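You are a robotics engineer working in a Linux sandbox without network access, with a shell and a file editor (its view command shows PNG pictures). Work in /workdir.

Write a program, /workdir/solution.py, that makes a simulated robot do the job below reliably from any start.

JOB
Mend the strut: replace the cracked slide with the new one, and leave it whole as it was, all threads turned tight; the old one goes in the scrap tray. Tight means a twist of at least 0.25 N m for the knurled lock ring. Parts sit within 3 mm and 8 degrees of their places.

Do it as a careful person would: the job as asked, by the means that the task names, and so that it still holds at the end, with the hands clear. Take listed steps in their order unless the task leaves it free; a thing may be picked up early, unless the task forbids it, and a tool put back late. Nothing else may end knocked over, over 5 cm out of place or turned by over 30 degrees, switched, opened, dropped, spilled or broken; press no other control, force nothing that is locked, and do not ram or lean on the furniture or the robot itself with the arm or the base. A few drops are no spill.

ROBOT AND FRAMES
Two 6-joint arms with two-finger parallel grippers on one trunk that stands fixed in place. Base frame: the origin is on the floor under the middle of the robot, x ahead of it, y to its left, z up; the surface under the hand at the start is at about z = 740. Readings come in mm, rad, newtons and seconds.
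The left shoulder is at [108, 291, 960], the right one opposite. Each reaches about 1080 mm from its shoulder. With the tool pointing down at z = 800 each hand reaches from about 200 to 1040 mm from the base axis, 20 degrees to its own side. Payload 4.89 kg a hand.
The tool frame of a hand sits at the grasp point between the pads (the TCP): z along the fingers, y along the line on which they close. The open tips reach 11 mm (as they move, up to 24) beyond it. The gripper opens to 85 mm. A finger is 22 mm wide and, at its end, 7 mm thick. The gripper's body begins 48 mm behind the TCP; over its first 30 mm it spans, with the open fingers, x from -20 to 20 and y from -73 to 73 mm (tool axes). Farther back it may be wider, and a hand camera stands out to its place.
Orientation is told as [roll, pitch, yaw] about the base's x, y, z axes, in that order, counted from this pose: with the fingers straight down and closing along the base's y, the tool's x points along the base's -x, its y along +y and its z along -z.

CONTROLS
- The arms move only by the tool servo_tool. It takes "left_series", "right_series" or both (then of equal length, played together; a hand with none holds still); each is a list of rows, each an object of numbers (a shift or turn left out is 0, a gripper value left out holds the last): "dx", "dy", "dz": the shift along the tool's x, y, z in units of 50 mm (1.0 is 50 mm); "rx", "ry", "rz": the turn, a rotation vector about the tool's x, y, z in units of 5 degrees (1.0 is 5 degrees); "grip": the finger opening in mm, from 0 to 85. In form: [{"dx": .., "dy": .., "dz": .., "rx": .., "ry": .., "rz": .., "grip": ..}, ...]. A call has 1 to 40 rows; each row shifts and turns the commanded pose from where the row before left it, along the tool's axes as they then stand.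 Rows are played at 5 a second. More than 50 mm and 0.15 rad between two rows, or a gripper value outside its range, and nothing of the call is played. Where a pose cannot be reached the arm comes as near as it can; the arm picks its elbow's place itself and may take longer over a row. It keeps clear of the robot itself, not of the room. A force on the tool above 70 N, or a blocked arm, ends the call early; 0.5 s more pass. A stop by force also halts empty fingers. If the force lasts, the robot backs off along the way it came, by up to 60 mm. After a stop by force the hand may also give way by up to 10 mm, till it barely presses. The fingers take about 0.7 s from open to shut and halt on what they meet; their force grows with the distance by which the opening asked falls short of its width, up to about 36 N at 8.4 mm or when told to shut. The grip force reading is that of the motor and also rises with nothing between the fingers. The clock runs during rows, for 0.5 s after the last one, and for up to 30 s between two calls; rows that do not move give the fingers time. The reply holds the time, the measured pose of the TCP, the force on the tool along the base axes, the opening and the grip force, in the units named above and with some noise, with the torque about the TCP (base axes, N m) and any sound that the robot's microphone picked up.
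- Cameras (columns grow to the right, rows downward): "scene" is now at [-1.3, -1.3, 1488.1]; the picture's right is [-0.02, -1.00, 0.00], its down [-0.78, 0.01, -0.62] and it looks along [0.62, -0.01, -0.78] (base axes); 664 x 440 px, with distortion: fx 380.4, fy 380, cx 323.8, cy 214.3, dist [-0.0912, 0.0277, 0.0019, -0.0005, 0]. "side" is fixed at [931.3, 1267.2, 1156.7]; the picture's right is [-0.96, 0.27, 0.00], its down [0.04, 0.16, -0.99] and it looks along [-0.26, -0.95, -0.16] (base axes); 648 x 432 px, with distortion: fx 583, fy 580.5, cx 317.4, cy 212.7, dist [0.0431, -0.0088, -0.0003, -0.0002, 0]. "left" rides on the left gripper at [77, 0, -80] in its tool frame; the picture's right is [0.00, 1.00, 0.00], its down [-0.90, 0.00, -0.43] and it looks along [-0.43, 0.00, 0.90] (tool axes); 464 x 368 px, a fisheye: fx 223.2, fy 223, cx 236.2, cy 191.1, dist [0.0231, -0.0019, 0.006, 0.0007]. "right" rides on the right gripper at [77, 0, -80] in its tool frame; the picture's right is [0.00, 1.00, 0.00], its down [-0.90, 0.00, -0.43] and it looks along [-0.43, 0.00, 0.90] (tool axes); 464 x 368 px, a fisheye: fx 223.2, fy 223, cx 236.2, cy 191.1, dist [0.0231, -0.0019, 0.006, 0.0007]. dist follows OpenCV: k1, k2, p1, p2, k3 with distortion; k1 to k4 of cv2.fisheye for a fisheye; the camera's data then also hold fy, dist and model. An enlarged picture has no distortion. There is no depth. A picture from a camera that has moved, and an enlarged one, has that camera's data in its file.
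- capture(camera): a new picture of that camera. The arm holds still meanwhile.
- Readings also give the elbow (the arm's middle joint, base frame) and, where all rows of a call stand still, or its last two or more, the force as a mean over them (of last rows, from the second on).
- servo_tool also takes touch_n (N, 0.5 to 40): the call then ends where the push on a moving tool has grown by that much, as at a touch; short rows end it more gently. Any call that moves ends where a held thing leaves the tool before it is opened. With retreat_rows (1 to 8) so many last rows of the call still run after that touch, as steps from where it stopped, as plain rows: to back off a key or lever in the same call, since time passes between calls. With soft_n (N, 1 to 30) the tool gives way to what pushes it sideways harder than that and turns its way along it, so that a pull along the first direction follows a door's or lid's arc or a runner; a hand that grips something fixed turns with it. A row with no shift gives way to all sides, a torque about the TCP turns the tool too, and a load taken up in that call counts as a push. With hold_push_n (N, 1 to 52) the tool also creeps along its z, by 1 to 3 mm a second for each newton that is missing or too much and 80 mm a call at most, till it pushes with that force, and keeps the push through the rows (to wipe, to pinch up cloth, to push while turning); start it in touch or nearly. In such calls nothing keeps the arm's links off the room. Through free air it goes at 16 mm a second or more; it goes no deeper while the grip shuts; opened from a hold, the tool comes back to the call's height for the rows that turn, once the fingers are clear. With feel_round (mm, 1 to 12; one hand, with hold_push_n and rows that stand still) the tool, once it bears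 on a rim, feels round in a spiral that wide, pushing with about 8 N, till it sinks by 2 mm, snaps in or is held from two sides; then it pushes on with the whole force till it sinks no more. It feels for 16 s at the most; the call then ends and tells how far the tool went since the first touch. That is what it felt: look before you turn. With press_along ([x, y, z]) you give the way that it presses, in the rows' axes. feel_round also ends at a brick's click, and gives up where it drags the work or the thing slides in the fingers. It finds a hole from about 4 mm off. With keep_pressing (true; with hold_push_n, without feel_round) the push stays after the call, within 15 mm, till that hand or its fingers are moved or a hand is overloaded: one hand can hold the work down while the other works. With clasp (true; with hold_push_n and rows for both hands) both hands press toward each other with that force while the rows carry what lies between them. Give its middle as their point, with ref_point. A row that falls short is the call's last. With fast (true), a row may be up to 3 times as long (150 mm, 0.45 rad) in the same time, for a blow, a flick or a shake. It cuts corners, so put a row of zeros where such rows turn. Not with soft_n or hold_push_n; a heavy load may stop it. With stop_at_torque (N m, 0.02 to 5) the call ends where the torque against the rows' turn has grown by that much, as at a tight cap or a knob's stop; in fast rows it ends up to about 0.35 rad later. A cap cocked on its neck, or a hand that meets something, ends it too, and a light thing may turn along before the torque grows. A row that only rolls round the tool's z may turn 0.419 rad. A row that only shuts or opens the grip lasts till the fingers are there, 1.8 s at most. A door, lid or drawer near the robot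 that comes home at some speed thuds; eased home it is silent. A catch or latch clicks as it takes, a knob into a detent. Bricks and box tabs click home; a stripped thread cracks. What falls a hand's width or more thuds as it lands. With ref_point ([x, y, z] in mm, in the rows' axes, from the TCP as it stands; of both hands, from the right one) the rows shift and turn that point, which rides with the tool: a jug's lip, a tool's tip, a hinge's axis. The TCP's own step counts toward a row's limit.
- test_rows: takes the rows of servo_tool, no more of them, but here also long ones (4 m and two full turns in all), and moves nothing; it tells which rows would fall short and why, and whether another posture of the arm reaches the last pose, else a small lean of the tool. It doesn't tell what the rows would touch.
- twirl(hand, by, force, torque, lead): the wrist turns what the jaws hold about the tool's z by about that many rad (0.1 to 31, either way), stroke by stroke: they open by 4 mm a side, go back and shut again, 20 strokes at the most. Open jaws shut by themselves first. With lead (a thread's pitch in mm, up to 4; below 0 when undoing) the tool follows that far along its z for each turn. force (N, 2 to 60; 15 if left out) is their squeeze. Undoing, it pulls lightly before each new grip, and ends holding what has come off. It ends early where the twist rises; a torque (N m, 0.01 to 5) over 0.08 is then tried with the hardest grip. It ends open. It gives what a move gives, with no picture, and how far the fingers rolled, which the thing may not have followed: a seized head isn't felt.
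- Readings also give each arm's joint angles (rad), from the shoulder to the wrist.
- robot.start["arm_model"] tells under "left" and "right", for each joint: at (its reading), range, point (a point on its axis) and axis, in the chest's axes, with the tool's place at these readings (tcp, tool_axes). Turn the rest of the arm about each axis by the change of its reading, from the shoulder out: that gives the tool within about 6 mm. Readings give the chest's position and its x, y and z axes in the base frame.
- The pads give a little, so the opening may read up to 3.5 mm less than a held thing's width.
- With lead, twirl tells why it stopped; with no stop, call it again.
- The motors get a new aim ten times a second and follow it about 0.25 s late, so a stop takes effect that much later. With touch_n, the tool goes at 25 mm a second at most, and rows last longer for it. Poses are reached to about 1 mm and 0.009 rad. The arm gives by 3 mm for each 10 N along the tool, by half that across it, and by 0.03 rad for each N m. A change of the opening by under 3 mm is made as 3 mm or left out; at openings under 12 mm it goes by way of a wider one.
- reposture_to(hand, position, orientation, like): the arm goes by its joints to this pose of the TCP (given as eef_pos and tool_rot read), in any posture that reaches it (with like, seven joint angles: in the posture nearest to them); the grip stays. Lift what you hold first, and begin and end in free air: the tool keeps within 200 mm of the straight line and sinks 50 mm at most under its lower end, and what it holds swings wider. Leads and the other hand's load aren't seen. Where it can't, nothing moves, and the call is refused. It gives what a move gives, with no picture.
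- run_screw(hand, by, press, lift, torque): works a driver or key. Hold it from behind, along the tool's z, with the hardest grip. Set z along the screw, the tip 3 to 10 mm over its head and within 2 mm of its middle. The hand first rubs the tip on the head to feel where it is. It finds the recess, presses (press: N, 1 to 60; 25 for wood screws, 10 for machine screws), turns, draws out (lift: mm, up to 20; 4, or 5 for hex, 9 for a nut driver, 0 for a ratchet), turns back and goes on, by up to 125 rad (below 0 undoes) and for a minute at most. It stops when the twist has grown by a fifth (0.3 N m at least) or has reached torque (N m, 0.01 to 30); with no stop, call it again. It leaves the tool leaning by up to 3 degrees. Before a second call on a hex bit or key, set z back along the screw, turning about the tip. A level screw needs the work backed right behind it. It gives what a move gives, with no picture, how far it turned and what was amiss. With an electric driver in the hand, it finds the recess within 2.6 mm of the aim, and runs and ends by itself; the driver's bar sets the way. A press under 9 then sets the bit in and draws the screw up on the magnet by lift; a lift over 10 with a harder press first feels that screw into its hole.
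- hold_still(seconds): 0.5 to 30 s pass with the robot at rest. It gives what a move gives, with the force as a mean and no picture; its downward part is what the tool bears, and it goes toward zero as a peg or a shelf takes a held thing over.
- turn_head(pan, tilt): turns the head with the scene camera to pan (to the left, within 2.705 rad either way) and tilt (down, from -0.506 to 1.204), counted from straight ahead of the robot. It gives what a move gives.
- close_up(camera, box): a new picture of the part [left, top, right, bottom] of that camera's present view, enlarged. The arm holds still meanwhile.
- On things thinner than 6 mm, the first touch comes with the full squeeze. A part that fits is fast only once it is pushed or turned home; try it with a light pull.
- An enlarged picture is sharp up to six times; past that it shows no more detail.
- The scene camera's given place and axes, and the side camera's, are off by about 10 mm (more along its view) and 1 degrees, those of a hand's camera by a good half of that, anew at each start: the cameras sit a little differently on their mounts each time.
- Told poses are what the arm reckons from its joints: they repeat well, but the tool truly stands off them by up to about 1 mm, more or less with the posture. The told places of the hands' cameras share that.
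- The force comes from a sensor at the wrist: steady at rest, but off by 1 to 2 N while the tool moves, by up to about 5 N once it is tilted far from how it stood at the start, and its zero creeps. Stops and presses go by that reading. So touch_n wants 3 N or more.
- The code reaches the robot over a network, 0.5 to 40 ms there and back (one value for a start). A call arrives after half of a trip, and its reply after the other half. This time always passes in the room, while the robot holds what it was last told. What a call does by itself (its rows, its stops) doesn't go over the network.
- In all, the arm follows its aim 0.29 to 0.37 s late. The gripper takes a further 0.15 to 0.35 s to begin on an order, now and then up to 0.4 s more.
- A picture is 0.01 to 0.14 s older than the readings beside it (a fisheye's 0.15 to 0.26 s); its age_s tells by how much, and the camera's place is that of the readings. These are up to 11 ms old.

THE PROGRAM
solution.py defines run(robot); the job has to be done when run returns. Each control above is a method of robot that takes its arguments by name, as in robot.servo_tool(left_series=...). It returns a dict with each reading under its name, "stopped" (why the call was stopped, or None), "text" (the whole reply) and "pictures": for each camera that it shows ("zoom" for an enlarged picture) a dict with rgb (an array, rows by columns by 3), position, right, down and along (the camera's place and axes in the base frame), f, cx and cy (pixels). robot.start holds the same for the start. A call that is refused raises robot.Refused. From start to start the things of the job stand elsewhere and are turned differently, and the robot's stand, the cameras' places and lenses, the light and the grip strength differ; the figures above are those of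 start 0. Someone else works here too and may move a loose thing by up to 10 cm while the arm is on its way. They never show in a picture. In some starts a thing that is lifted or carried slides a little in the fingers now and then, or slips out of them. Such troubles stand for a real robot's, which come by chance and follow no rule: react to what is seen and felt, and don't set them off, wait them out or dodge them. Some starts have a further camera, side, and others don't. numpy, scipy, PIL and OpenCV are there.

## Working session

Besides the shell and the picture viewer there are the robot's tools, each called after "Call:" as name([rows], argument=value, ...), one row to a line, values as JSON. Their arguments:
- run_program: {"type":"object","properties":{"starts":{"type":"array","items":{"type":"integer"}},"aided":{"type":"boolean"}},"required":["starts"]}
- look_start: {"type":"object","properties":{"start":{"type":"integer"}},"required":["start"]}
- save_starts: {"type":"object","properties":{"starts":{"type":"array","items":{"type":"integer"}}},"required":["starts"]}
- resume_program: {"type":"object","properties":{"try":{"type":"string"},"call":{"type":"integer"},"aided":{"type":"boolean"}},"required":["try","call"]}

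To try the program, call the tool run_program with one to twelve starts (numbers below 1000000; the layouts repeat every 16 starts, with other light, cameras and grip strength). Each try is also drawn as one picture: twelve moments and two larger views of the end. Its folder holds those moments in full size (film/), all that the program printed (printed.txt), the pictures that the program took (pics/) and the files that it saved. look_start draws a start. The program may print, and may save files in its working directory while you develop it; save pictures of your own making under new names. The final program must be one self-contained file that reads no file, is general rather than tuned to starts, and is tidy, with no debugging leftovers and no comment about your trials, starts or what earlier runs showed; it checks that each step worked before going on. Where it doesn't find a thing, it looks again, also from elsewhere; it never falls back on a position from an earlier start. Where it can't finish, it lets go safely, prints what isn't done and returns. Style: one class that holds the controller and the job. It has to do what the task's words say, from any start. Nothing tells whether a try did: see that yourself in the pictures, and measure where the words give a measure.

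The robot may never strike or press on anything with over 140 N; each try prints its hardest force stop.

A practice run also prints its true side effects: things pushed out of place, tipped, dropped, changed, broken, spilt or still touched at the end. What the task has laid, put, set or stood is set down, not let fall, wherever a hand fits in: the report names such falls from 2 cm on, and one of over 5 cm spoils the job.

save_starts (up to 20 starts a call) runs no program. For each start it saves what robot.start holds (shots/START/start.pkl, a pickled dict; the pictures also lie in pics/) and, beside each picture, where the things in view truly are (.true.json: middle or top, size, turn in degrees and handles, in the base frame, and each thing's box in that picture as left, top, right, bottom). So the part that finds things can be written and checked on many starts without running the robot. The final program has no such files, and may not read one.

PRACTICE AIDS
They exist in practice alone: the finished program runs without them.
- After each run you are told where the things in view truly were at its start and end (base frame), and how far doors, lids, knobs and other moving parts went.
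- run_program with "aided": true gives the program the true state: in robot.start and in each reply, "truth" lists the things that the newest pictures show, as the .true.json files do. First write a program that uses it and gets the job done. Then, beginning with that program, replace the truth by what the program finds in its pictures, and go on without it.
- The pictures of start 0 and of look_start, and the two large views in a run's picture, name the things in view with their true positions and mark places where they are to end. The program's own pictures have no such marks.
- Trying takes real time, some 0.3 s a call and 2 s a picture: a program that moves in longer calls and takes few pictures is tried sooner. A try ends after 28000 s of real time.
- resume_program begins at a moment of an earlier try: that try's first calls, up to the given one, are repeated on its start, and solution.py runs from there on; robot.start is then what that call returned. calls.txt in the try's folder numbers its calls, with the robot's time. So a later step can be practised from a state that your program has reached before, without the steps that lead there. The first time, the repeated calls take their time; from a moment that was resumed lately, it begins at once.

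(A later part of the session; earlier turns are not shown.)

```bash
cd /workdir; ls; wc src/* dev/*; cat mk.sh
```

```text
dev
mk.sh
mont.py
pics
runs
shots
show.sh
solution.py
src
start0
view
   122    585   4722 src/a_geometry.py
   238   1581  12242 src/b_vision.py
   228   1795  12419 src/c_models.py
   240   1245  10871 src/d_motion.py
   103    600   5515 src/e_survey.py
   375   2557  21228 src/f_parts.py
   343   1865  16625 src/g_job.py
    10     33    318 src/h_run.py
     2      3    203 dev/cfg.py
    83    318   5113 dev/dev.py
    55    222   3431 dev/dims.py
    18     43    994 dev/e1.py
    14     54   1058 dev/e10.py
    12     62    911 dev/e11.py
    21     60    906 dev/e2.py
    15     42    717 dev/e3.py
     8     23    299 dev/e4.py
    21     67   1307 dev/e5.py
    14     65   1335 dev/e6.py
     9     29    608 dev/e7.py
    11     37    793 dev/e8.py
    12     40    619 dev/e9.py
    10     71    505 dev/lg.sh
    99    328   5946 dev/lib.py
    19     82   1311 dev/off.py
     6     42    575 dev/resume.py
     1      1  24940 dev/state.py
    21     83   1043 dev/sub.py
     6     31    326 dev/t1.py
    39     98   1752 dev/t10.py
    19     74   1122 dev/t11.py
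    15     84    938 dev/t12.py
     8     23    477 dev/t13.py
     4     22    232 dev/t14.py
    17     58    729 dev/t15.py
    12     40    765 dev/t16.py
    11     38    765 dev/t17.py
    26     78   1737 dev/t2.py
    20     73   1590 dev/t3.py
     9     27    395 dev/t4.py
    14     59   1230 dev/t5.py
     9     22    367 dev/t6.py
    14     53    819 dev/t7.py
     6     13    281 dev/t8.py
    24     73   1534 dev/t9.py
    33    101   1846 dev/vt.py
    19     54   1523 dev/x1.py
    13     28    763 dev/x2.py
     2      4     52 dev/x3.py
     2      5     69 dev/x4.py
    31    124   1629 dev/x5.py
     6     16    261 dev/x6.py
  2469  13131 157756 total
#!/bin/bash
# ./mk.sh [dev files]: builds solution.py from src/ plus dev files
cat src/*.py "$@" > solution.py
```

```bash
cd /workdir; cat src/a_geometry.py src/b_vision.py
```

```text
"""Mend the strut: swap the cracked slide for the new one and put the strut together again.

Lengths are in mm, poses are 4 x 4 matrices. The strut's frame has its origin on the bench under
the post, x along the brace tube and z up; the pin's knob is on its +y side.
"""
from collections import Counter, namedtuple
from functools import lru_cache
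from itertools import groupby, islice, product

import cv2
import numpy as np
from numpy.linalg import inv, norm
from scipy.spatial import ConvexHull
from scipy.spatial.transform import Rotation

Shape = namedtuple("Shape", "points tangents faces sharp solids")
Solid = namedtuple("Solid", "corners planes centre radius")
Part = namedtuple("Part", "colour middle size spot rests fitting loose")
Grasp = namedtuple("Grasp", "pose width")

UP = np.array([0.0, 0.0, 1.0])
STILL = np.zeros((1, 3))  # a list of shifts that moves nothing


# ---------------------------------------------------------------- geometry

def frame(shift=(0, 0, 0), yaw=0, pitch=0, roll=0):
    pose = np.eye(4)
    pose[:3, :3] = Rotation.from_euler("xyz", [roll, pitch, yaw], degrees=True).as_matrix()
    pose[:3, 3] = shift
    return pose


def twist(step):
    """The pose of a shift step[:3] with a rotation vector step[3:]."""
    pose = np.eye(4)
    pose[:3, :3] = Rotation.from_rotvec(step[3:]).as_matrix()
    pose[:3, 3] = step[:3]
    return pose


def untwist(pose):
    return np.r_[pose[:3, 3], Rotation.from_matrix(pose[:3, :3]).as_rotvec()]


def apply(pose, points):
    return np.asarray(points, float) @ pose[:3, :3].T + pose[:3, 3]


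def yaw_of(pose):
    return np.degrees(np.arctan2(pose[1, 0], pose[0, 0]))


def turned(pose, point, axis, degrees):
    """The pose turned about an axis through a point."""
    return frame(point) @ twist(np.r_[0, 0, 0, np.radians(degrees) * axis]) @ frame(-point) @ pose


def angle_between(a, b):
    return np.degrees(np.arctan2(norm(np.cross(a, b)), a @ b))


def best(matches):
    """The (score, pose) with the highest score."""
    return max(matches, key=lambda match: match[0])


def box(xs, ys, zs):
    return np.array(list(product(xs, ys, zs)), float)


def lathe(profile, axis=2, at=(0, 0, 0), sides=40):
    """Corners of a convex body of revolution; the profile lists (radius, place along the axis)."""
    angles = (np.arange(sides) + 0.5) * 2 * np.pi / sides
    rings = [np.c_[r * np.cos(angles), r * np.sin(angles), np.full(sides, h)] for r, h in profile]
    return np.roll(np.vstack(rings), axis + 1, axis=1) + at


def rod(radius, low, high, **where):
    return lathe([(radius, low), (radius, high)], **where)


def shape(*bodies, spacing=1.0, most=400):
    """A union of convex bodies, with points sampled along all their edges, at most so many on each."""
    points, tangents, faces, solids = [], [], [], []
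    for corners in bodies:
        hull = ConvexHull(corners)
        normals = hull.equations[:, :3]
        for i, (simplex, neighbours) in enumerate(zip(hull.simplices, hull.neighbors)):
            for k, j in enumerate(neighbours):
                if j > i and normals[i] @ normals[j] < 0.9999:
                    a, b = corners[np.delete(simplex, k)]
                    count = min(max(1, round(norm(b - a) / spacing)), most)
                    points.append(a + np.outer((np.arange(count) + 0.5) / count, b - a))
                    tangents += [(b - a) / norm(b - a)] * count
                    faces += [normals[[i, j]]] * count
        centre = corners.mean(0)
        solids.append(Solid(corners, np.unique(hull.equations.round(5), axis=0), centre,
                            norm(corners - centre, axis=1).max()))
    faces = np.array(faces)
    sharp = (faces[:, 0] * faces[:, 1]).sum(1) < 0.8
    return Shape(np.vstack(points), np.array(tangents), faces, sharp, solids)


def hidden(points, eye, things):
    """Which points the (shape, pose) things hide from the eye."""
    mask = np.zeros(len(points), bool)
    for body, pose in things:
        back = inv(pose)
        start = apply(back, points)
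        rays = apply(back, eye) - start
        reach = norm(rays, axis=1)
        rays /= reach[:, None]
        for solid in body.solids:
            near = np.flatnonzero(~mask & (norm(np.cross(solid.centre - start, rays), axis=1) < solid.radius))
            slope = rays[near] @ solid.planes[:, :3].T
            height = start[near] @ solid.planes[:, :3].T + solid.planes[:, 3] + 0.02
            cut = -height / np.where(np.abs(slope) < 1e-9, 1e-9, slope)
            enter = np.where(slope < 0, cut, 0).max(1, initial=0)
            leave = np.minimum(np.where(slope >= 0, cut, np.inf).min(1, initial=np.inf), reach[near])
            mask[near] = leave > enter
    return mask


# ---------------------------------------------------------------- vision

BINS = 12


def project(lens, points):
    """Pixels of points given in a camera's own frame."""
    x, y, z = np.moveaxis(points, -1, 0)
    if lens.get("model") == "fisheye":
        off = np.hypot(x, y) + 1e-9
        angle = np.arctan2(off, z)
        gain = angle * np.polyval([*lens["dist"][::-1], 1], np.minimum(angle, 1.6) ** 2) / off
        a, b = x * gain, y * gain
    else:
        a, b = x / np.maximum(z, 1), y / np.maximum(z, 1)
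        if "dist" in lens:
            k1, k2, p1, p2, k3 = lens["dist"]
            r2 = np.minimum(a * a + b * b, 4)
            gain = np.polyval([k3, k2, k1, 1], r2)
            a, b = (a * gain + 2 * p1 * a * b + p2 * (r2 + 2 * a * a),
                    b * gain + 2 * p2 * a * b + p1 * (r2 + 2 * b * b))
    return np.stack([lens["cx"] + lens["f"] * a, lens["cy"] + lens.get("fy", lens["f"]) * b], -1)


def camera_pose(picture):
    pose = np.eye(4)
    axes = np.c_[picture["right"], picture["down"], picture["along"]]
    pose[:3, :3] = Rotation.from_matrix(axes).as_matrix()
    pose[:3, 3] = picture["position"]
    return pose


def edge_maps(rgb):
    """Edge points to a fraction of a pixel, and per direction the distance to the nearest and its number."""
    image = cv2.GaussianBlur(np.log(rgb.astype(np.float32) + 60), (0, 0), 1.2)
    gx, gy = (cv2.Sobel(image, cv2.CV_32F, k, 1 - k, scale=1 / 8) for k in (1, 0))
    xx, yy, xy = (gx * gx).mean(2), (gy * gy).mean(2), (gx * gy).mean(2)
    strength = np.sqrt((xx + yy + np.hypot(xx - yy, 2 * xy)) / 2)
    angle = np.arctan2(2 * xy, xx - yy) / 2
    cols, rows = np.meshgrid(*(np.arange(n, dtype=np.float32) for n in strength.shape[::-1]))
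    far_before, before, after, far_after = (
        cv2.remap(strength, cols + s * np.cos(angle), rows + s * np.sin(angle), cv2.INTER_LINEAR, borderValue=1e3)
        for s in (-3.5, -1, 1, 3.5))
    floor = np.clip(3.5 * np.percentile(strength, 35), 0.009, 0.02)
    ridge = (strength >= before) & (strength > after) & (strength > 1.4 * np.minimum(far_before, far_after) + floor)
    _, chain, facts, _ = cv2.connectedComponentsWithStats(ridge.astype(np.uint8))
    ridge &= facts[chain, cv2.CC_STAT_AREA] >= 7
    slide = (after - before) / np.maximum(2 * (2 * strength - before - after), 1e-9)
    places = np.dstack([cols + slide * np.cos(angle), rows + slide * np.sin(angle)])
    distances, nearest = [], []
    for k in range(BINS):
        chosen = ridge & (np.abs(np.sin(angle - k * np.pi / BINS)) < 0.3)
        chosen[0, 0] = True
        distance, label = cv2.distanceTransformWithLabels((~chosen).astype(np.uint8), cv2.DIST_L2, 5,
                                                          labelType=cv2.DIST_LABEL_PIXEL)
        distances.append(distance)
        nearest.append(np.flatnonzero(chosen).astype(np.int32)[label - 1])
    return places.reshape(-1, 2), np.array(distances), np.array(nearest)


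def outline(view, body, pose, others, most=500):
    """The visible edge points of a posed shape: their numbers and their normals in the picture."""
    eye = view["pose"][:3, 3]
    facing = np.einsum("nfk,nk->nf", body.faces, apply(inv(pose), eye) - body.points) > 0
    index = np.flatnonzero((facing[:, 0] != facing[:, 1]) | (body.sharp & facing[:, 0]))
    to_camera = inv(view["pose"]) @ pose
    pixels = project(view, apply(to_camera, body.points[index]))
    index = index[((pixels > 3) & (pixels < np.array(view["rgb"].shape[1::-1]) - 4)).all(1)]
    index = index[::len(index) // (2 * most) + 1]
    index = index[~hidden(apply(pose, body.points[index]), eye, [(body, pose), *others, *view["hand"]])]
    ends = [project(view, apply(to_camera, body.points[index] + s * body.tangents[index])) for s in (-0.2, 0.2)]
    along = ends[1] - ends[0]
    length = norm(along, axis=1)
    keep = length > 0.3 * np.median(length) if len(index) else np.zeros(0, bool)
    return index[keep], (along[keep] / length[keep, None])[:, ::-1] * [1, -1]


def lookup(view, pixels, normals, table):
    bins = np.round(np.arctan2(normals[:, 1], normals[:, 0]) * BINS / np.pi).astype(int) % BINS
    cols, rows = np.moveaxis(np.clip(pixels.round(), 0, np.array(table.shape[:0:-1]) - 1).astype(int), -1, 0)
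    return table[bins, rows, cols]


def edge_scores(views, body, pose, others, shifts, slack, colour=None, most=120):
    """For each shift of the pose, the share of its outline that has an edge within about slack mm, by that colour."""
    total, count = np.zeros(len(shifts)), 0
    for view in views:
        index, normals = outline(view, body, pose, others, most)
        back = inv(view["pose"])
        points = apply(back @ pose, body.points[index])
        width = np.maximum(slack * view["f"] / norm(points, axis=1), 1.5)
        pixels = project(view, points + (shifts @ back[:3, :3].T)[:, None])
        hits = np.exp(-0.5 * (lookup(view, pixels, normals, view["edges"][1]) / width) ** 2)
        if colour:
            hits *= 0.3 + 0.7 * lookup(view, pixels, normals, spread_colour(view, colour))
        total += hits.sum(1)
        count += len(index)
    return total / max(count, 20)


def refine(views, body, pose, others, spread, pivot, slack=2.0, mount_spread=np.zeros(6)):
    """Draws a shape's outline onto the edges in the views.

    spread tells how far the pose may be off along and about the axes of the pivot (mm, rad), mount_spread the
    same for the camera on its mount. Returns the pose and the correction of the mount.
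    """
    scale = np.r_[spread, mount_spread]
    state = np.zeros(12)
    lever = inv(pivot) @ pose
    for width in np.geomspace(slack, 0.25, 6):
        posed = [dict(view, pose=view["pose"] @ twist(state[6:])) for view in views]
        outlines = [outline(view, body, pivot @ twist(state[:6]) @ lever, others) for view in posed]
        for _ in range(3):
            matrix, vector = np.eye(12), -state / np.maximum(scale, 1e-9)
            for view, (index, normals) in zip(views, outlines):
                to_camera = inv(view["pose"] @ twist(state[6:])) @ pivot @ twist(state[:6])
                own = apply(lever, body.points[index])
                points = apply(to_camera, own)
                pixels = project(view, points)
                found = view["edges"][0][lookup(view, pixels, normals, view["edges"][2])]
                per_mm = view["f"] / norm(points, axis=1)
                miss = norm(found - pixels, axis=1) / np.maximum(width * per_mm, 1.2)
                weight = np.exp(-0.25 * miss ** 2) / np.maximum(0.6 * per_mm, 1.5) / np.sqrt(1 + len(index) / 200)
                pull = np.stack([((project(view, points + 0.01 * e) - pixels) * normals).sum(1) / 0.01
                                 for e in np.eye(3)], 1)
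                own_pull = pull @ to_camera[:3, :3]
                rows = np.c_[own_pull, np.cross(own, own_pull), -pull, -np.cross(points, pull)]
                rows *= scale * weight[:, None]
                matrix += rows.T @ rows
                vector += rows.T @ (weight * ((found - pixels) * normals).sum(1))
            state += scale * np.linalg.solve(matrix, vector)
    return pivot @ twist(state[:6]) @ lever, twist(state[6:])


def balance(rgb):
    """The gains that give the green bench mat its usual colour in a camera's pictures."""
    pixels = cv2.blur(rgb, (3, 3)).reshape(-1, 3).astype(float)
    light = pixels.sum(1)
    r, g, b = pixels.T / (light + 30)
    green = (g - r > 0.035) & (g - b > 0.005) & (light > 120)
    if green.sum() < 500:
        return np.ones(3)
    lit = green & (np.abs(light / np.percentile(light[green], 65) - 1) < 0.1)
    return [105, 129, 116] / np.median(pixels[lit], axis=0)


def colours(view):
    """How much each pixel looks like each kind of surface, from 0 to 1."""
    if "colours" in view:
        return view["colours"]
    image = cv2.GaussianBlur((view["rgb"] * view["gain"]).astype(np.float32), (0, 0), 0.7)
    r, g, b = np.moveaxis(image, 2, 0) / (image.sum(2) + 30)
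    light = image.sum(2) / 350

    def over(value, level, blur=0.04):
        return np.clip((value - level) / blur + 0.5, 0, 1)

    green = over(g - r, 0.03, 0.03) * over(g - b, -0.005, 0.03)
    plain = (1 - green) * over(0.09, np.maximum(np.abs(r - b), np.abs(r - g)))
    view["colours"] = {
        "mat": green * over(light, 0.25, 0.1),
        "wood": over(r - b, 0.08) * over(r - g, 0.02) * over(0.17, r - g) * over(0.17, g - b),
        "gold": over(g - b, 0.15) * over(r - g, -0.02),
        "blue": over(b - r, 0.11) * over(b - g, 0.07),
        "red": over(r - g, 0.2, 0.08) * over(0.08, g - b),
        "pale": plain * over(light, 0.8, 0.3),
        "grey": plain * over(light, 0.45, 0.2),
        "dark": np.maximum(over(0.27, light, 0.1), plain * over(0.8, light, 0.2)) * over(0.1, np.abs(r - b))}
    view["colours"]["ground"] = np.maximum(view["colours"]["mat"], view["colours"]["red"])
    return view["colours"]


def spread_colour(view, colour):
    """A table for lookup that tells where a colour is within about a millimetre."""
    size = 2 * max(2, round(view["f"] / 160)) + 1
    near = cv2.dilate(colours(view)[colour], np.ones((size, size), np.uint8))
    return np.broadcast_to(near, (BINS, *near.shape))


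def unoccluded(view, things):
    """A mask of the picture without the things, the gripper and a fisheye's black corners."""
    mask = np.ones(view["rgb"].shape[:2], np.uint8)
    for body, pose in [*view["hand"], *things]:
        for solid in body.solids:
            corners = solid.corners if len(solid.corners) > 16 else (solid.corners[:, None] + solid.corners) / 2
            seen = apply(inv(view["pose"]) @ pose, corners.reshape(-1, 3))
            if (seen[:, 2] > 0).any():
                pixels = np.clip(project(view, seen[seen[:, 2] > 0]), -4e3, 4e3).astype(np.int32)
                cv2.fillConvexPoly(mask, cv2.convexHull(pixels), 0)
    if view.get("model") == "fisheye":
        rows, cols = np.indices(mask.shape)
        mask[np.hypot(cols - view["cx"], rows - view["cy"]) > 1.03 * view["f"]] = 0
    return mask.astype(np.float32)


def colour_at(views, colour, grid, things=()):
    """For each view and place of the grid how much it shows that colour there; NaN where the place is out of sight."""
    layers = []
    for view in views:
        seen = apply(inv(view["pose"]), grid)
        pixels = np.where(seen[..., 2:] > 20, project(view, seen), -9).astype(np.float32)
        value, valid = (cv2.remap(image, pixels, None, cv2.INTER_LINEAR)
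                        for image in (colours(view)[colour], unoccluded(view, things)))
        layers.append(np.where(valid > 0.99, value, np.nan))
    return np.array(layers)


def seen_mean(values):
    return np.nansum(values, 0) / np.maximum(np.isfinite(values).sum(0), 1)


def plane_grid(centre, reach, cell):
    steps = np.arange(-(reach // cell), reach // cell + 1) * cell
    return np.stack(np.meshgrid(steps, steps, [0], indexing="ij"), -1)[:, :, 0] + np.asarray(centre, float)


def sweep(views, pattern, centre, reach, yaws, cell=5, keep=1, things=()):
    """The likeliest (score, pose) of a pattern on the bench. It lists (colour, height, places) that belong to a thing."""
    pad = int(max(norm(places, axis=1).max() for _, _, places in pattern) / cell) + 1
    grid = plane_grid(centre, reach + pad * cell, cell)
    size = len(grid) - 2 * pad
    maps = [seen_mean(colour_at(views, colour, grid + [0, 0, height], things)) for colour, height, _ in pattern]
    scores, best_yaw = np.zeros((size, size)), np.zeros((size, size))
    for yaw in yaws:
        score = np.ones((size, size))
        for layer, (_, _, places) in zip(maps, pattern):
            offsets = np.round(places @ frame(yaw=yaw)[:2, :2].T / cell).astype(int) + pad
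            score *= 0.1 + sum(layer[i:i + size, j:j + size] for i, j in offsets) / len(offsets)
        best_yaw[score > scores] = yaw
        scores = np.maximum(scores, score)
    grid, found = grid[pad:-pad, pad:-pad], []
    for _ in range(keep):
        top = np.unravel_index(scores.argmax(), scores.shape)
        found.append((scores[top] ** (1 / len(pattern)) - 0.1, frame(grid[top], best_yaw[top])))
        scores[norm(grid - grid[top], axis=2) < 35] = 0
    return found
```

```bash
cd /workdir; cat src/c_models.py src/d_motion.py
```

```text
# ---------------------------------------------------------------- the things

BENCH = 740
FAR_EDGE = -340  # of the bench, in the strut's frame; the arms stay on this side of it
SEATS = {"stand": (0, 0, 0), "old slide": (0, 0, 52), "new slide": (0, 0, 52), "tube": (30, 0, 68),
         "pin": (30, 0, 68), "spacer": (0, 0, 82), "collar": (0, 0, 104), "ring": (0, 0, 118), "cap": (0, 0, 140)}
SLIDE = [rod(16.8, 0, 30), rod(12.5, -0.1, 30.1), *[rod(3.6, y, y + 5.05, axis=1, at=(30, 0, 16)) for y in (-9.65, 4.6)],
         box((16.8, 43.9), (4.7, 9.55), (0.5, 29.3)), box((16.8, 43.9), (-9.55, -4.7), (0.5, 29.3)),
         box((16.8, 44), (-9.4, 9.4), (0.4, 6.5))]
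BODIES = {
    "stand": [box((-60, 260), (-50, 50), (0, 11.8)), box((-24.5, 24.5), (-29.6, 29.6), (12, 38)),
              rod(11, 38, 158.5), lathe([(11, 158.5), (9, 162.3)]), rod(14, 46, 52),
              box((180, 238.6), (-19.7, 19.7), (12, 57)), box((231, 238.6), (-19.7, 19.7), (57, 71.8)),
              box((180, 230.8), (12, 19.7), (57, 69)), box((180, 230.8), (-19.7, -12), (57, 69)),
              *[rod(4, 11.8, 12.2, at=(x, y, 0)) for x in (-48, 248) for y in (-38, 38)],
              *[rod(3.8, 38, 38.5, at=(x, y, 0)) for x in (-17, 17) for y in (-22, 22)]],
    "old slide": SLIDE,
    "new slide": SLIDE,
    "tube": [box((-11.8, 17), (-3.85, 3.85), (-9.9, 9.9)), lathe([(11, 17), (13.8, 21), (13.8, 46), (11, 50)], axis=0),
             rod(11, 50, 200, axis=0), rod(3.5, -4, 4, axis=1)],
    "pin": [lathe([(1.6, -15), (3, -13), (3, 10)], axis=1), rod(8.1, 10, 13.1, axis=1, sides=8),
            rod(5.5, 13.1, 20, axis=1), lathe([(8.1, 20), (8.1, 35.1), (7, 36.2)], axis=1, sides=8)],
    "spacer": [lathe([(14.6, 0), (15.1, 1.5), (15.1, 20.8), (14.6, 22.3)]), rod(12.4, -0.1, 22.4)],
    "collar": [rod(15.5, 0, 14), rod(12.5, -0.1, 14.1), box((-36, -15.5), (-2.9, 2.9), (0.3, 13.7))],
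    "ring": [rod(18.4, 0, 16), rod(12.5, -0.1, 16.1)],
    "cap": [rod(15.35, 0, 25), lathe([(15.35, 25), (11, 29.2)]), box((-9.6, 9.6), (-3.9, 3.9), (29.2, 54))],
    "tray": [box((-75, 75), (-60, 60), (0, 4)), *[box((-75, 75), (y, y + 3), (0, 30)) for y in (-60, 57)],
             *[box((x, x + 3), (-60, 60), (0, 30)) for x in (-75, 72)]],
    "leaflet": [np.vstack([box((-210, 210), (0, -193), [0]), box((-210, 210), (-140, -193), [265])])],
}
SHAPES = {name: shape(*bodies, spacing=1 if name not in ("tray", "leaflet") else 3) for name, bodies in BODIES.items()}
SHAPES["tube"] = shape(*BODIES["tube"], most=30)  # its polished shaft mirrors the mat and must not outweigh the tongue
STACK = ["old slide", "tube", "pin", "spacer", "collar", "ring", "cap"]
MENDED = ["new slide", *STACK[1:]]
WHOLE = shape(*[corners + SEATS[name] for name in ["stand", *STACK] for corners in BODIES[name]])
UPRIGHTS = shape(*BODIES["stand"][1:])


def places(xs, ys):
    return np.array(list(product(xs, ys)), float)


def circle(radius, count=12):
    return rod(radius, 0, 0, sides=count)[:count, :2]


PATTERNS = {
    "stand": [("blue", 34, places((-19, 0, 19), (-23, 23))), ("gold", 126, circle(9, 6)), ("dark", 160, circle(6, 6)),
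              ("wood", 12, places((-48, 70, 110, 150, 200, 248), (-40, 40))),
              ("mat", 0, np.vstack([places(range(-40, 260, 50), (-68, 68)), places((-80, 285), (-30, 0, 30))]))],
    "tray": [("red", 28, np.vstack([places((-70, 70), range(-50, 51, 25)), places(range(-50, 51, 25), (-55, 55))])),
             ("red", 5, places((-40, 0, 40), (-25, 25))),
             ("mat", 20, np.vstack([places((-92, 92), (-40, 0, 40)), places((-50, 0, 50), (-77, 77))]))],
    "leaflet": [("pale", 10, places(range(-200, 201, 25), [-5])), ("pale", 130, places((-202, -105, 0, 105, 202), [-66])),
                ("pale", 255, places(range(-200, 201, 25), [-129])), ("mat", 0, places(range(-200, 201, 25), [14])),
                ("mat", 0, places((-228, 228), (-5, -25)))],
}


# ---------------------------------------------------------------- the arm

DOWN = np.diag([-1.0, 1.0, -1.0, 1.0])


def grasps(point, width, depths, yaws=(0,), pitches=(0,), axis=UP, turns=(0,)):
    """Grasps in a part's frame that pinch the point, so deep between the fingers, also turned about the part's axis."""
    return [Grasp(turned(frame(point, yaw, pitch) @ DOWN @ frame((0, 0, -depth)), np.zeros(3), np.array(axis), turn), width)
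            for pitch in pitches for depth in depths for yaw in yaws for turn in turns]


def around(step):
    return sorted(range(-180, 180, step), key=abs)


def pinches(point, width, yaws=around(20)):
    """Grasps from all sides, for a part that lies the wrong way."""
    return [grasp for depth in (20, 13) for grasp in grasps(point, width, [depth], yaws, around(12))]


def slide_part(colour):
    return Part(colour, (13, 0, 15), 90, (150, 150), [(0, 0), (9.5, 90), (9.5, -90)],
                grasps((34, 0, 19), 19.2, [12], pitches=(25, 18, 32)),
                pinches((0, 0, 15), 33.6, (0, 180, 25, -25, 155, -155)) + pinches((13.5, 0, 15), 60.7, (90, -90)))


PARTS = {
    "old slide": slide_part("grey"),
    "new slide": slide_part("dark"),
    "tube": Part("pale", (94, 0, 0), 250, (124, 92), [(1, 0)],
                 grasps((62, 0, 0), 22, (15.5, 17.5, 19), pitches=(15, 21, 8), axis=(1, 0, 0), turns=(0, 4, -4, 8, -8, 12, -12)),
                 grasps((90, 0, 0), 22, (15.5, 19), (0, 180), (0, 15, -15), (1, 0, 0), range(-100, 101, 8))),
    "pin": Part("gold", (0, 14, 0), 80, (-30, 104), [(0, 0), (0, -90)],
                grasps((0, 28, 0), 15.2, [21.5], [-90], (-15, -8, -22)),
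                pinches((0, 26, 0), 15.2, (90, -90))),
    "spacer": Part("pale", (0, 0, 11), 70, (-92, 100), [(0, 0), (0, 90)],
                   grasps((0, 0, 16), 29.6, [18.5], around(30)), pinches((0, 0, 11), 29.6)),
    "collar": Part("pale", (-10, 0, 7), 85, (110, 152), [(0, 0), (-20, 90), (-20, -90)],
                   grasps((0, 0, 7), 30.5, [18.5], (0, 180, 30, -30, 150, -150)),
                   pinches((0, 0, 7), 30.5, (0, 180, 25, -25, 155, -155)) + pinches((-10, 0, 7), 51.5, (90, -90))),
    "ring": Part("gold", (0, 0, 8), 70, (40, 152), [(0, 0), (0, 90)],
                 grasps((0, 0, 8), 38, [16.5], around(30)), pinches((0, 0, 8), 38)),
    "cap": Part("dark", (0, 0, 24), 90, (-62, 160), [(0, 0), (0, 90), *[(pitch, 90) for pitch in (30, -30, 60, -60, 90)]],
                grasps((0, 0, 13), 30.5, [13], around(30)), pinches((0, 0, 15), 30.5)),
}
ROUND = ("spacer", "ring")
LENGTHWISE = {"tube": 0, "pin": 1}  # the axis of the parts that lie on their side
SAG = frame(roll=-3.5)  # of the pin in its holes
ENTRY = frame((29, 0, 29), pitch=-4)  # of the tube in the slide's frame: the tongue in the fork, the far end still high
POST_TOP = 162
PITCH = 1.5     # of the ring's thread
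THREAD = 4      # how far above its seat the ring is free of the thread
UNFAST = {"ring": THREAD, "cap": 3}  # the parts that have to be made fast, and how high they stand before that
TIGHT = 0.3     # N m, with a margin over what the job asks
GAPE = 14       # how much wider than a part the fingers open
LEAN = 38       # how far the hand may lean when it sets a part down
HOVER = 60      # how high above a grasp the hand stops to look
BEARINGS = (180, 155, 130, 105)  # from the post, for carrying parts up and down beside it
CELL = 2.5      # of the map of the bench
MAP = 560       # how far it reaches from the post
SURE = 0.5      # the share of a part's outline that leaves no doubt
FOUND = 0.3     # the share of a part's outline that has to show


def resting(name, rest):
    """A part's pose when it lies on the plane z = 0 with that (pitch, roll) and has its middle over the origin."""
    pose = frame(pitch=rest[0], roll=rest[1])
    pose[:3, 3] = -apply(pose, PARTS[name].middle)
    pose[2, 3] -= lowest(SHAPES[name], pose)
    return pose


def close_range(name):
    """The middle and the size of the piece of a part that a close picture should show."""
    return ((18, 0, 0), 90) if name == "tube" else (PARTS[name].middle, PARTS[name].size + 10)


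def finger_reach(width):
    """How far the tips stand out beyond the TCP."""
    return 24.5 - 0.0024 * (width - 10) ** 2


@lru_cache
def gripper(width):
    tip, half = finger_reach(width), width / 2
    side = [box((-11, 11), (half, half + 7.5), (tip - 37.5, tip)),
            np.vstack([box((-8, 8), (half + 7, half + 11), [tip - 14]), box((-13, 13), (half + 7, half + 22), [tip - 38])]),
            np.vstack([box((-18, 18), (half + 1, half + 28), [tip - 40]), box((-20, 20), (5, 60 + half / 3), [-65])])]
    body = np.vstack([box((-20, 20), (-42, 42), [-48]), box((-38, 38), (-42, 42), (-95, -130))])
    return shape(*side, *[corners * [1, -1, 1] for corners in side], body, spacing=5)


def placing(name, goal, hold, width):
    """The hand's pose for setting a part down at the goal: leaning no further than it may, and off the ground."""
    tool = goal @ inv(hold)
    if name == "tube":
        slant = np.arctan2(tool[:3, 2] @ np.cross(goal[:3, 0], UP), -tool[2, 2])
        tool = turned(tool, goal[:3, 3], goal[:3, 0], np.degrees(slant))
    lean, _ = lean_and_spin(tool)
    if np.degrees(norm(lean)) > LEAN:
        tool = turned(tool, apply(goal, PARTS[name].middle), lean / norm(lean), LEAN - np.degrees(norm(lean)))
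    ground, part, hand = (lowest(*thing) for thing in
                          ((SHAPES[name], goal), (SHAPES[name], tool @ hold), (gripper(round(width)), tool)))
    return frame((ground - min(part, hand - 0.8)) * UP) @ tool


def lowest(body, pose):
    return min(apply(pose, solid.corners)[:, 2].min() for solid in body.solids)


def within(body, pose, points, margin=0):
    """Which points lie over the base plate of a posed shape."""
    plate = body.solids[0].corners
    return np.all(np.abs(apply(inv(pose), points) - plate.mean(0))[..., :2] < np.ptp(plate, axis=0)[:2] / 2 + margin, axis=-1)


def posture(tool, axis, side):
    """The last joint's angle and balls (x, y, z, radius) round the arm's links, or None if the pose is out of reach."""
    tip, along = tool[:3, 3], tool[:3, 2]
    wrist = tip - 242 * along
    x, y = (wrist - axis)[:2]
    if np.hypot(x, y) < 230 or min(norm(tip[:2]), norm(wrist[:2])) < 300:
        return None
    swing = np.arctan2(y, x) + side * np.arcsin(134 / np.hypot(x, y))
    ahead, left = np.array([np.cos(swing), np.sin(swing), 0]), np.array([-np.sin(swing), np.cos(swing), 0])
    link = np.cross(along, left)
    if norm(link) < 0.3:
        return None
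    link /= norm(link)
    bend = wrist - 100 * link
    forearm_end = bend + side * 127 * left
    out, up = (forearm_end - axis) @ ahead, forearm_end[2] - axis[2]
    span = np.hypot(out, up)
    if not 200 < span < 808 or out < 60:
        return None
    rise = np.arctan2(up, out) + np.arccos((425 ** 2 + span ** 2 - 392 ** 2) / (2 * 425 * span))
    elbow = axis + 425 * (np.cos(rise) * ahead + [0, 0, np.sin(rise)])
    centres = np.vstack([np.linspace(elbow, forearm_end, 12), np.linspace(forearm_end + side * 25 * left, bend, 5),
                         np.linspace(bend, wrist, 4), np.linspace(wrist - 20 * along, tip - 140 * along, 4)])
    balls = np.vstack([np.c_[centres, np.full(len(centres), 48)],
                       np.c_[apply(tool, [(83, 0, -96), (55, 0, -108)]), [24, 24]]])
    return np.arctan2(link @ tool[:3, 1], -link @ tool[:3, 0]), balls


def gap(balls, body, pose):
    """The least distance between balls (x, y, z, radius) and a posed shape; it counts up to 40 mm."""
    centres, least = apply(inv(pose), balls[:, :3]), 40.0
    for solid in body.solids:
        near = norm(centres - solid.centre, axis=1) - balls[:, 3] < solid.radius + least
        if near.any():
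            heights = (centres[near] @ solid.planes[:, :3].T + solid.planes[:, 3]).max(1)
            least = min(least, (heights - balls[near, 3]).min())
    return least


def dots(body, pose, most=400):
    """Balls without size along a shape's edges."""
    points = apply(pose, body.points[::len(body.points) // most + 1])
    return np.c_[points, np.zeros(len(points))]


def lean_and_spin(tool):
    """A tool's orientation as a turn about the vertical, followed by a lean away from straight down."""
    axis = np.cross([0, 0, -1], tool[:3, 2])
    lean = axis / max(norm(axis), 1e-9) * np.arccos(np.clip(-tool[2, 2], -1, 1))
    upright = twist(np.r_[0, 0, 0, -lean]) @ tool @ DOWN
    return lean, np.arctan2(upright[1, 0], upright[0, 0])


class Mender:
    """Drives one arm through the job."""

    def __init__(self, robot):
        self.robot = robot
        self.reading = robot.start
        self.hand = "left"
        self.aim = self.tool()
        self.settled = 1
        self.mount = np.eye(4)
        self.lens = None
        self.gain = None
        self.strut = None
        self.poses = {}
        self.held = None
        self.hold = np.eye(4)
        self.held_width = 0
        self.fast = set()
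        self.force_zero = np.zeros(3)
        self.overview = []
        self.room = None
        self.bench = None

    # ------------------------------------------------------------ readings

    def read(self, name):
        return np.array(self.reading[f"{self.hand}_{name}"], float)

    def tool(self):
        pose = frame(self.read("eef_pos"), *np.degrees(self.read("tool_rot"))[::-1])
        return pose @ DOWN

    def width(self):
        return float(self.read("gripper_width"))

    def use(self, hand):
        self.hand, self.settled = hand, 1
        self.aim = self.tool()

    # ------------------------------------------------------------ planning

    def side(self):
        return 1 if self.hand == "left" else -1

    def shoulder(self):
        return np.array(self.reading["chest position"]) + [60, self.side() * 420, 0]

    def posture(self, tool):
        return posture(tool, self.shoulder(), self.side())

    def things(self, *left_out):
        return [(SHAPES[name], pose) for name, pose in self.poses.items() if name not in (self.held, *left_out)]

    def clear(self, tool, width, margin, left_out=(), load=None, edge=FAR_EDGE):
        """Whether the arm reaches the pose, with the hand and its load (shape, pose in the hand) clear of all else."""
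        arm = self.posture(tool)
        if arm is None or abs(arm[0]) > 2.98 or (arm[1][:, 2] - arm[1][:, 3]).min() < BENCH + 10:
            return False
        hand = gripper(round(width))
        balls = np.vstack([dots(hand, tool), *([dots(load[0], tool @ load[1], 200)] if load else [])])
        if balls[:, 2].min() < self.strut[2, 3] + min(margin, 10):
            return False
        if (apply(inv(self.strut), arm[1][:, :3])[:, 1] - arm[1][:, 3]).min() < edge:
            return False
        for body, pose in self.things(*left_out):
            wide = 12 if body is SHAPES["leaflet"] else 0
            if min(gap(balls, body, pose) - wide, gap(arm[1], body, pose) - wide,
                   gap(dots(body, pose), hand, tool)) < margin:
                return False
        return True

    def way(self, start, goal, step=35, turn=0.12):
        """Poses along a straight way; the hand turns the way round that its last joint allows."""
        ends = []
        for tool in (start, goal):
            lean, spin = lean_and_spin(tool)
            arm = self.posture(tool)
            swing = np.arctan2(*(tool[:3, 3] - self.shoulder())[1::-1])
            near = swing - (arm[0] if arm else 0)
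            ends.append(np.r_[tool[:3, 3], lean, near + (spin - near + np.pi) % (2 * np.pi) - np.pi])
        change = ends[1] - ends[0]
        count = int(max(norm(change[:3]) / step, norm(change[3:]) / turn)) + 1
        return [twist(p[:6]) @ frame(yaw=np.degrees(p[6])) @ DOWN for p in np.linspace(*ends, count + 1)[1:]]

    def route(self, goal):
        """Up, across and down again, as low as the things on the way allow; None if there is no such way."""
        load = (SHAPES[self.held], self.hold) if self.held else None

        def free(start, end, margin):
            return all(self.clear(pose, self.width(), margin(pose[:3, 3]), load=load, edge=-np.inf)
                       for pose in self.way(start, end, 20))

        def across(place):
            return min(20 if load else 12, 0.3 * norm(place - self.aim[:3, 3]) - 3, 0.3 * norm(place - goal[:3, 3]) + 1)

        if not self.clear(goal, self.width(), 1, load=load):
            return None
        step, extras = goal[2, 3] - self.aim[2, 3], (0, 30, 60, 100, 150, 210, 280)
        level = [(max(step, 0) + extra, max(-step, 0) + extra) for extra in extras]
        for rises in level + sorted(product(extras, extras), key=sum):
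            first, second = (frame(rise * UP) @ pose for rise, pose in zip(rises, (self.aim, goal)))
            legs = [(self.aim, first, lambda _: -3), (first, second, across), (second, goal, lambda _: 1)]
            legs = [leg for leg in legs if norm(untwist(inv(leg[0]) @ leg[1])) > 1e-3]
            if all(free(*leg) for leg in legs):
                return [pose for start, end, _ in legs for pose in self.way(start, end)]
        return None

    # ------------------------------------------------------------ moving

    def play(self, poses, grip=None, rest=2, **options):
        """Leads the hand through the poses. Returns why it was stopped, or None."""
        poses = [*poses, *[poses[-1] if poses else self.aim] * rest]
        for first in range(0, len(poses), 40):
            rows = []
            for pose in poses[first:first + 40]:
                step = untwist(inv(self.aim) @ pose)
                row = dict(zip(("dx", "dy", "dz", "rx", "ry", "rz"), np.r_[step[:3] / 50, np.degrees(step[3:]) / 5].round(6).tolist()))
                rows.append(row if grip is None else dict(row, grip=float(grip)))
                self.aim = pose
            self.reading = self.robot.servo_tool(**{self.hand + "_series": rows}, **options)
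            stopped = self.follow_aim("hold_push_n" in options)
            if "snap" in self.reading["text"]:
                self.fast.add("cap")
            if self.held and "left the tool" in str(stopped):
                raise RuntimeError(f"the {self.held} has left the fingers")
            if stopped:
                return stopped
        return None

    def follow_aim(self, crept):
        """Keeps track of the commanded pose, which the rows count from."""
        tool = self.tool()
        force = tool[:3, :3].T @ self.force()
        loaded = norm(force) > 6
        if loaded:
            tool = tool @ frame(-force * [0.15, 0.15, 0.3])
        error = untwist(inv(self.aim) @ tool)
        stopped = self.reading["stopped"]
        if not stopped and not crept and (norm(error[:3]) > 5 or norm(error[3:]) > 0.06):
            stopped = "fell short"
        if stopped or crept:
            self.aim, self.settled = tool, 1
        elif not loaded:
            self.settled = min(self.settled + 1, 5)
            self.aim = self.aim @ twist(error / self.settled)
        return stopped

    def go(self, goal, step=35, turn=0.12, **options):
        return self.play(self.way(self.aim, goal, step, turn), **options)

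    def spin(self, goal, step, **options):
        """Turns the hand about its own axis in steps of that many rad, and then settles at the goal."""
        way = self.way(self.aim, goal, turn=step)
        angles = np.cumsum([untwist(inv(a) @ b)[5] for a, b in zip([self.aim, *way], way)])
        return self.play([*[self.aim @ frame(yaw=np.degrees(angle)) for angle in angles], goal], rest=1, **options)

    def shift(self, by, step=35, **options):
        return self.go(frame(by) @ self.aim, step, **options)

    def grip(self, width):
        return self.play([], grip=width, rest=1)

    def travel(self, goal):
        poses = self.route(goal)
        stopped = "there is no free way" if poses is None else self.play(poses)
        if stopped:
            raise RuntimeError(stopped)

    def force(self):
        return self.read("ft_force") - self.force_zero

    def ease(self, goal, force, step):
        """Goes straight to the goal until the hand meets that force. Returns by how much it is short of the goal."""
        way = goal[:3, 3] - self.aim[:3, 3]
        if self.go(goal, step, touch_n=force, rest=1):
            self.play([])
            self.check_grip()
        return (goal - self.tool())[:3, 3] @ way / max(norm(way), 1e-6)

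    def eased_off(self, goal, way):
        """The goal, shifted across the way by as much as the hand is being pushed aside."""
        force, way = self.force(), way / norm(way)
        return frame(np.clip(0.15 * (force - way * (force @ way)), -1.5, 1.5)) @ goal

    def feed(self, by, forces, step, slack):
        """Shifts the hand with these forces in turn, yielding sideways. Returns whether it got within slack of the end."""
        goal = frame(by) @ self.aim
        for force in forces:
            if self.ease(goal, force, step) < slack:
                return True
            goal = self.eased_off(goal, by)
        return False

    def check_grip(self):
        if self.held and self.width() < self.held_width - 5:
            raise RuntimeError(f"the {self.held} has left the fingers")

    # ------------------------------------------------------------ looking

    def view(self, picture):
        pose = camera_pose(picture) @ self.mount
        hand = [(gripper(round(self.width())), self.tool())]
        if self.gain is None:
            self.gain = balance(picture["rgb"])
        return dict(picture, pose=pose, hand=hand, gain=self.gain, edges=edge_maps(picture["rgb"]))

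    def glance(self):
        picture = self.robot.capture(camera=self.hand)["pictures"][self.hand]
        self.lens = dict(picture, pose=inv(self.tool()) @ camera_pose(picture))
        return self.view(picture)

    def eye(self, tool):
        return tool @ self.lens["pose"] @ self.mount

    def zoom(self, point, size):
        """An enlarged picture of about size mm round a point."""
        seen = apply(inv(self.eye(self.tool())), point)
        half = np.clip(self.lens["f"] * np.arctan2(size / 2, norm(seen)), 32, 150)
        limit = np.array(self.lens["rgb"].shape[1::-1])
        middle = np.clip(project(self.lens, seen), half, limit - half)
        corners = np.r_[middle - half, middle + half].astype(int).tolist()
        return self.view(self.robot.close_up(camera=self.hand, box=corners)["pictures"]["zoom"])

    def viewpoint(self, point, distance, yaw, pitch=0, roll=0):
        """The tool's pose that has the point before its camera, in the clear part of the picture."""
        tool = frame(yaw=yaw, pitch=pitch, roll=roll) @ DOWN
        tool[:3, 3] = point - apply(self.eye(tool), distance * np.array([0, -0.2, 0.98]))
        return tool

    def look_at(self, point, distance, yaw, size=None, pitch=0):
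        """A picture of the point from above, leaning toward the robot if it has to; None if the arm can't get there."""
        tool = self.viewpoint(point, distance, yaw, pitch)
        x, y = (point - self.shoulder())[:2]
        for lean in (0, 12, 24, 36):
            poses = self.route(turned(tool, point, np.array([y, -x, 0]) / np.hypot(x, y), lean))
            if poses is not None and not self.play(poses):
                return self.zoom(point, size) if size else self.glance()
        return None
```

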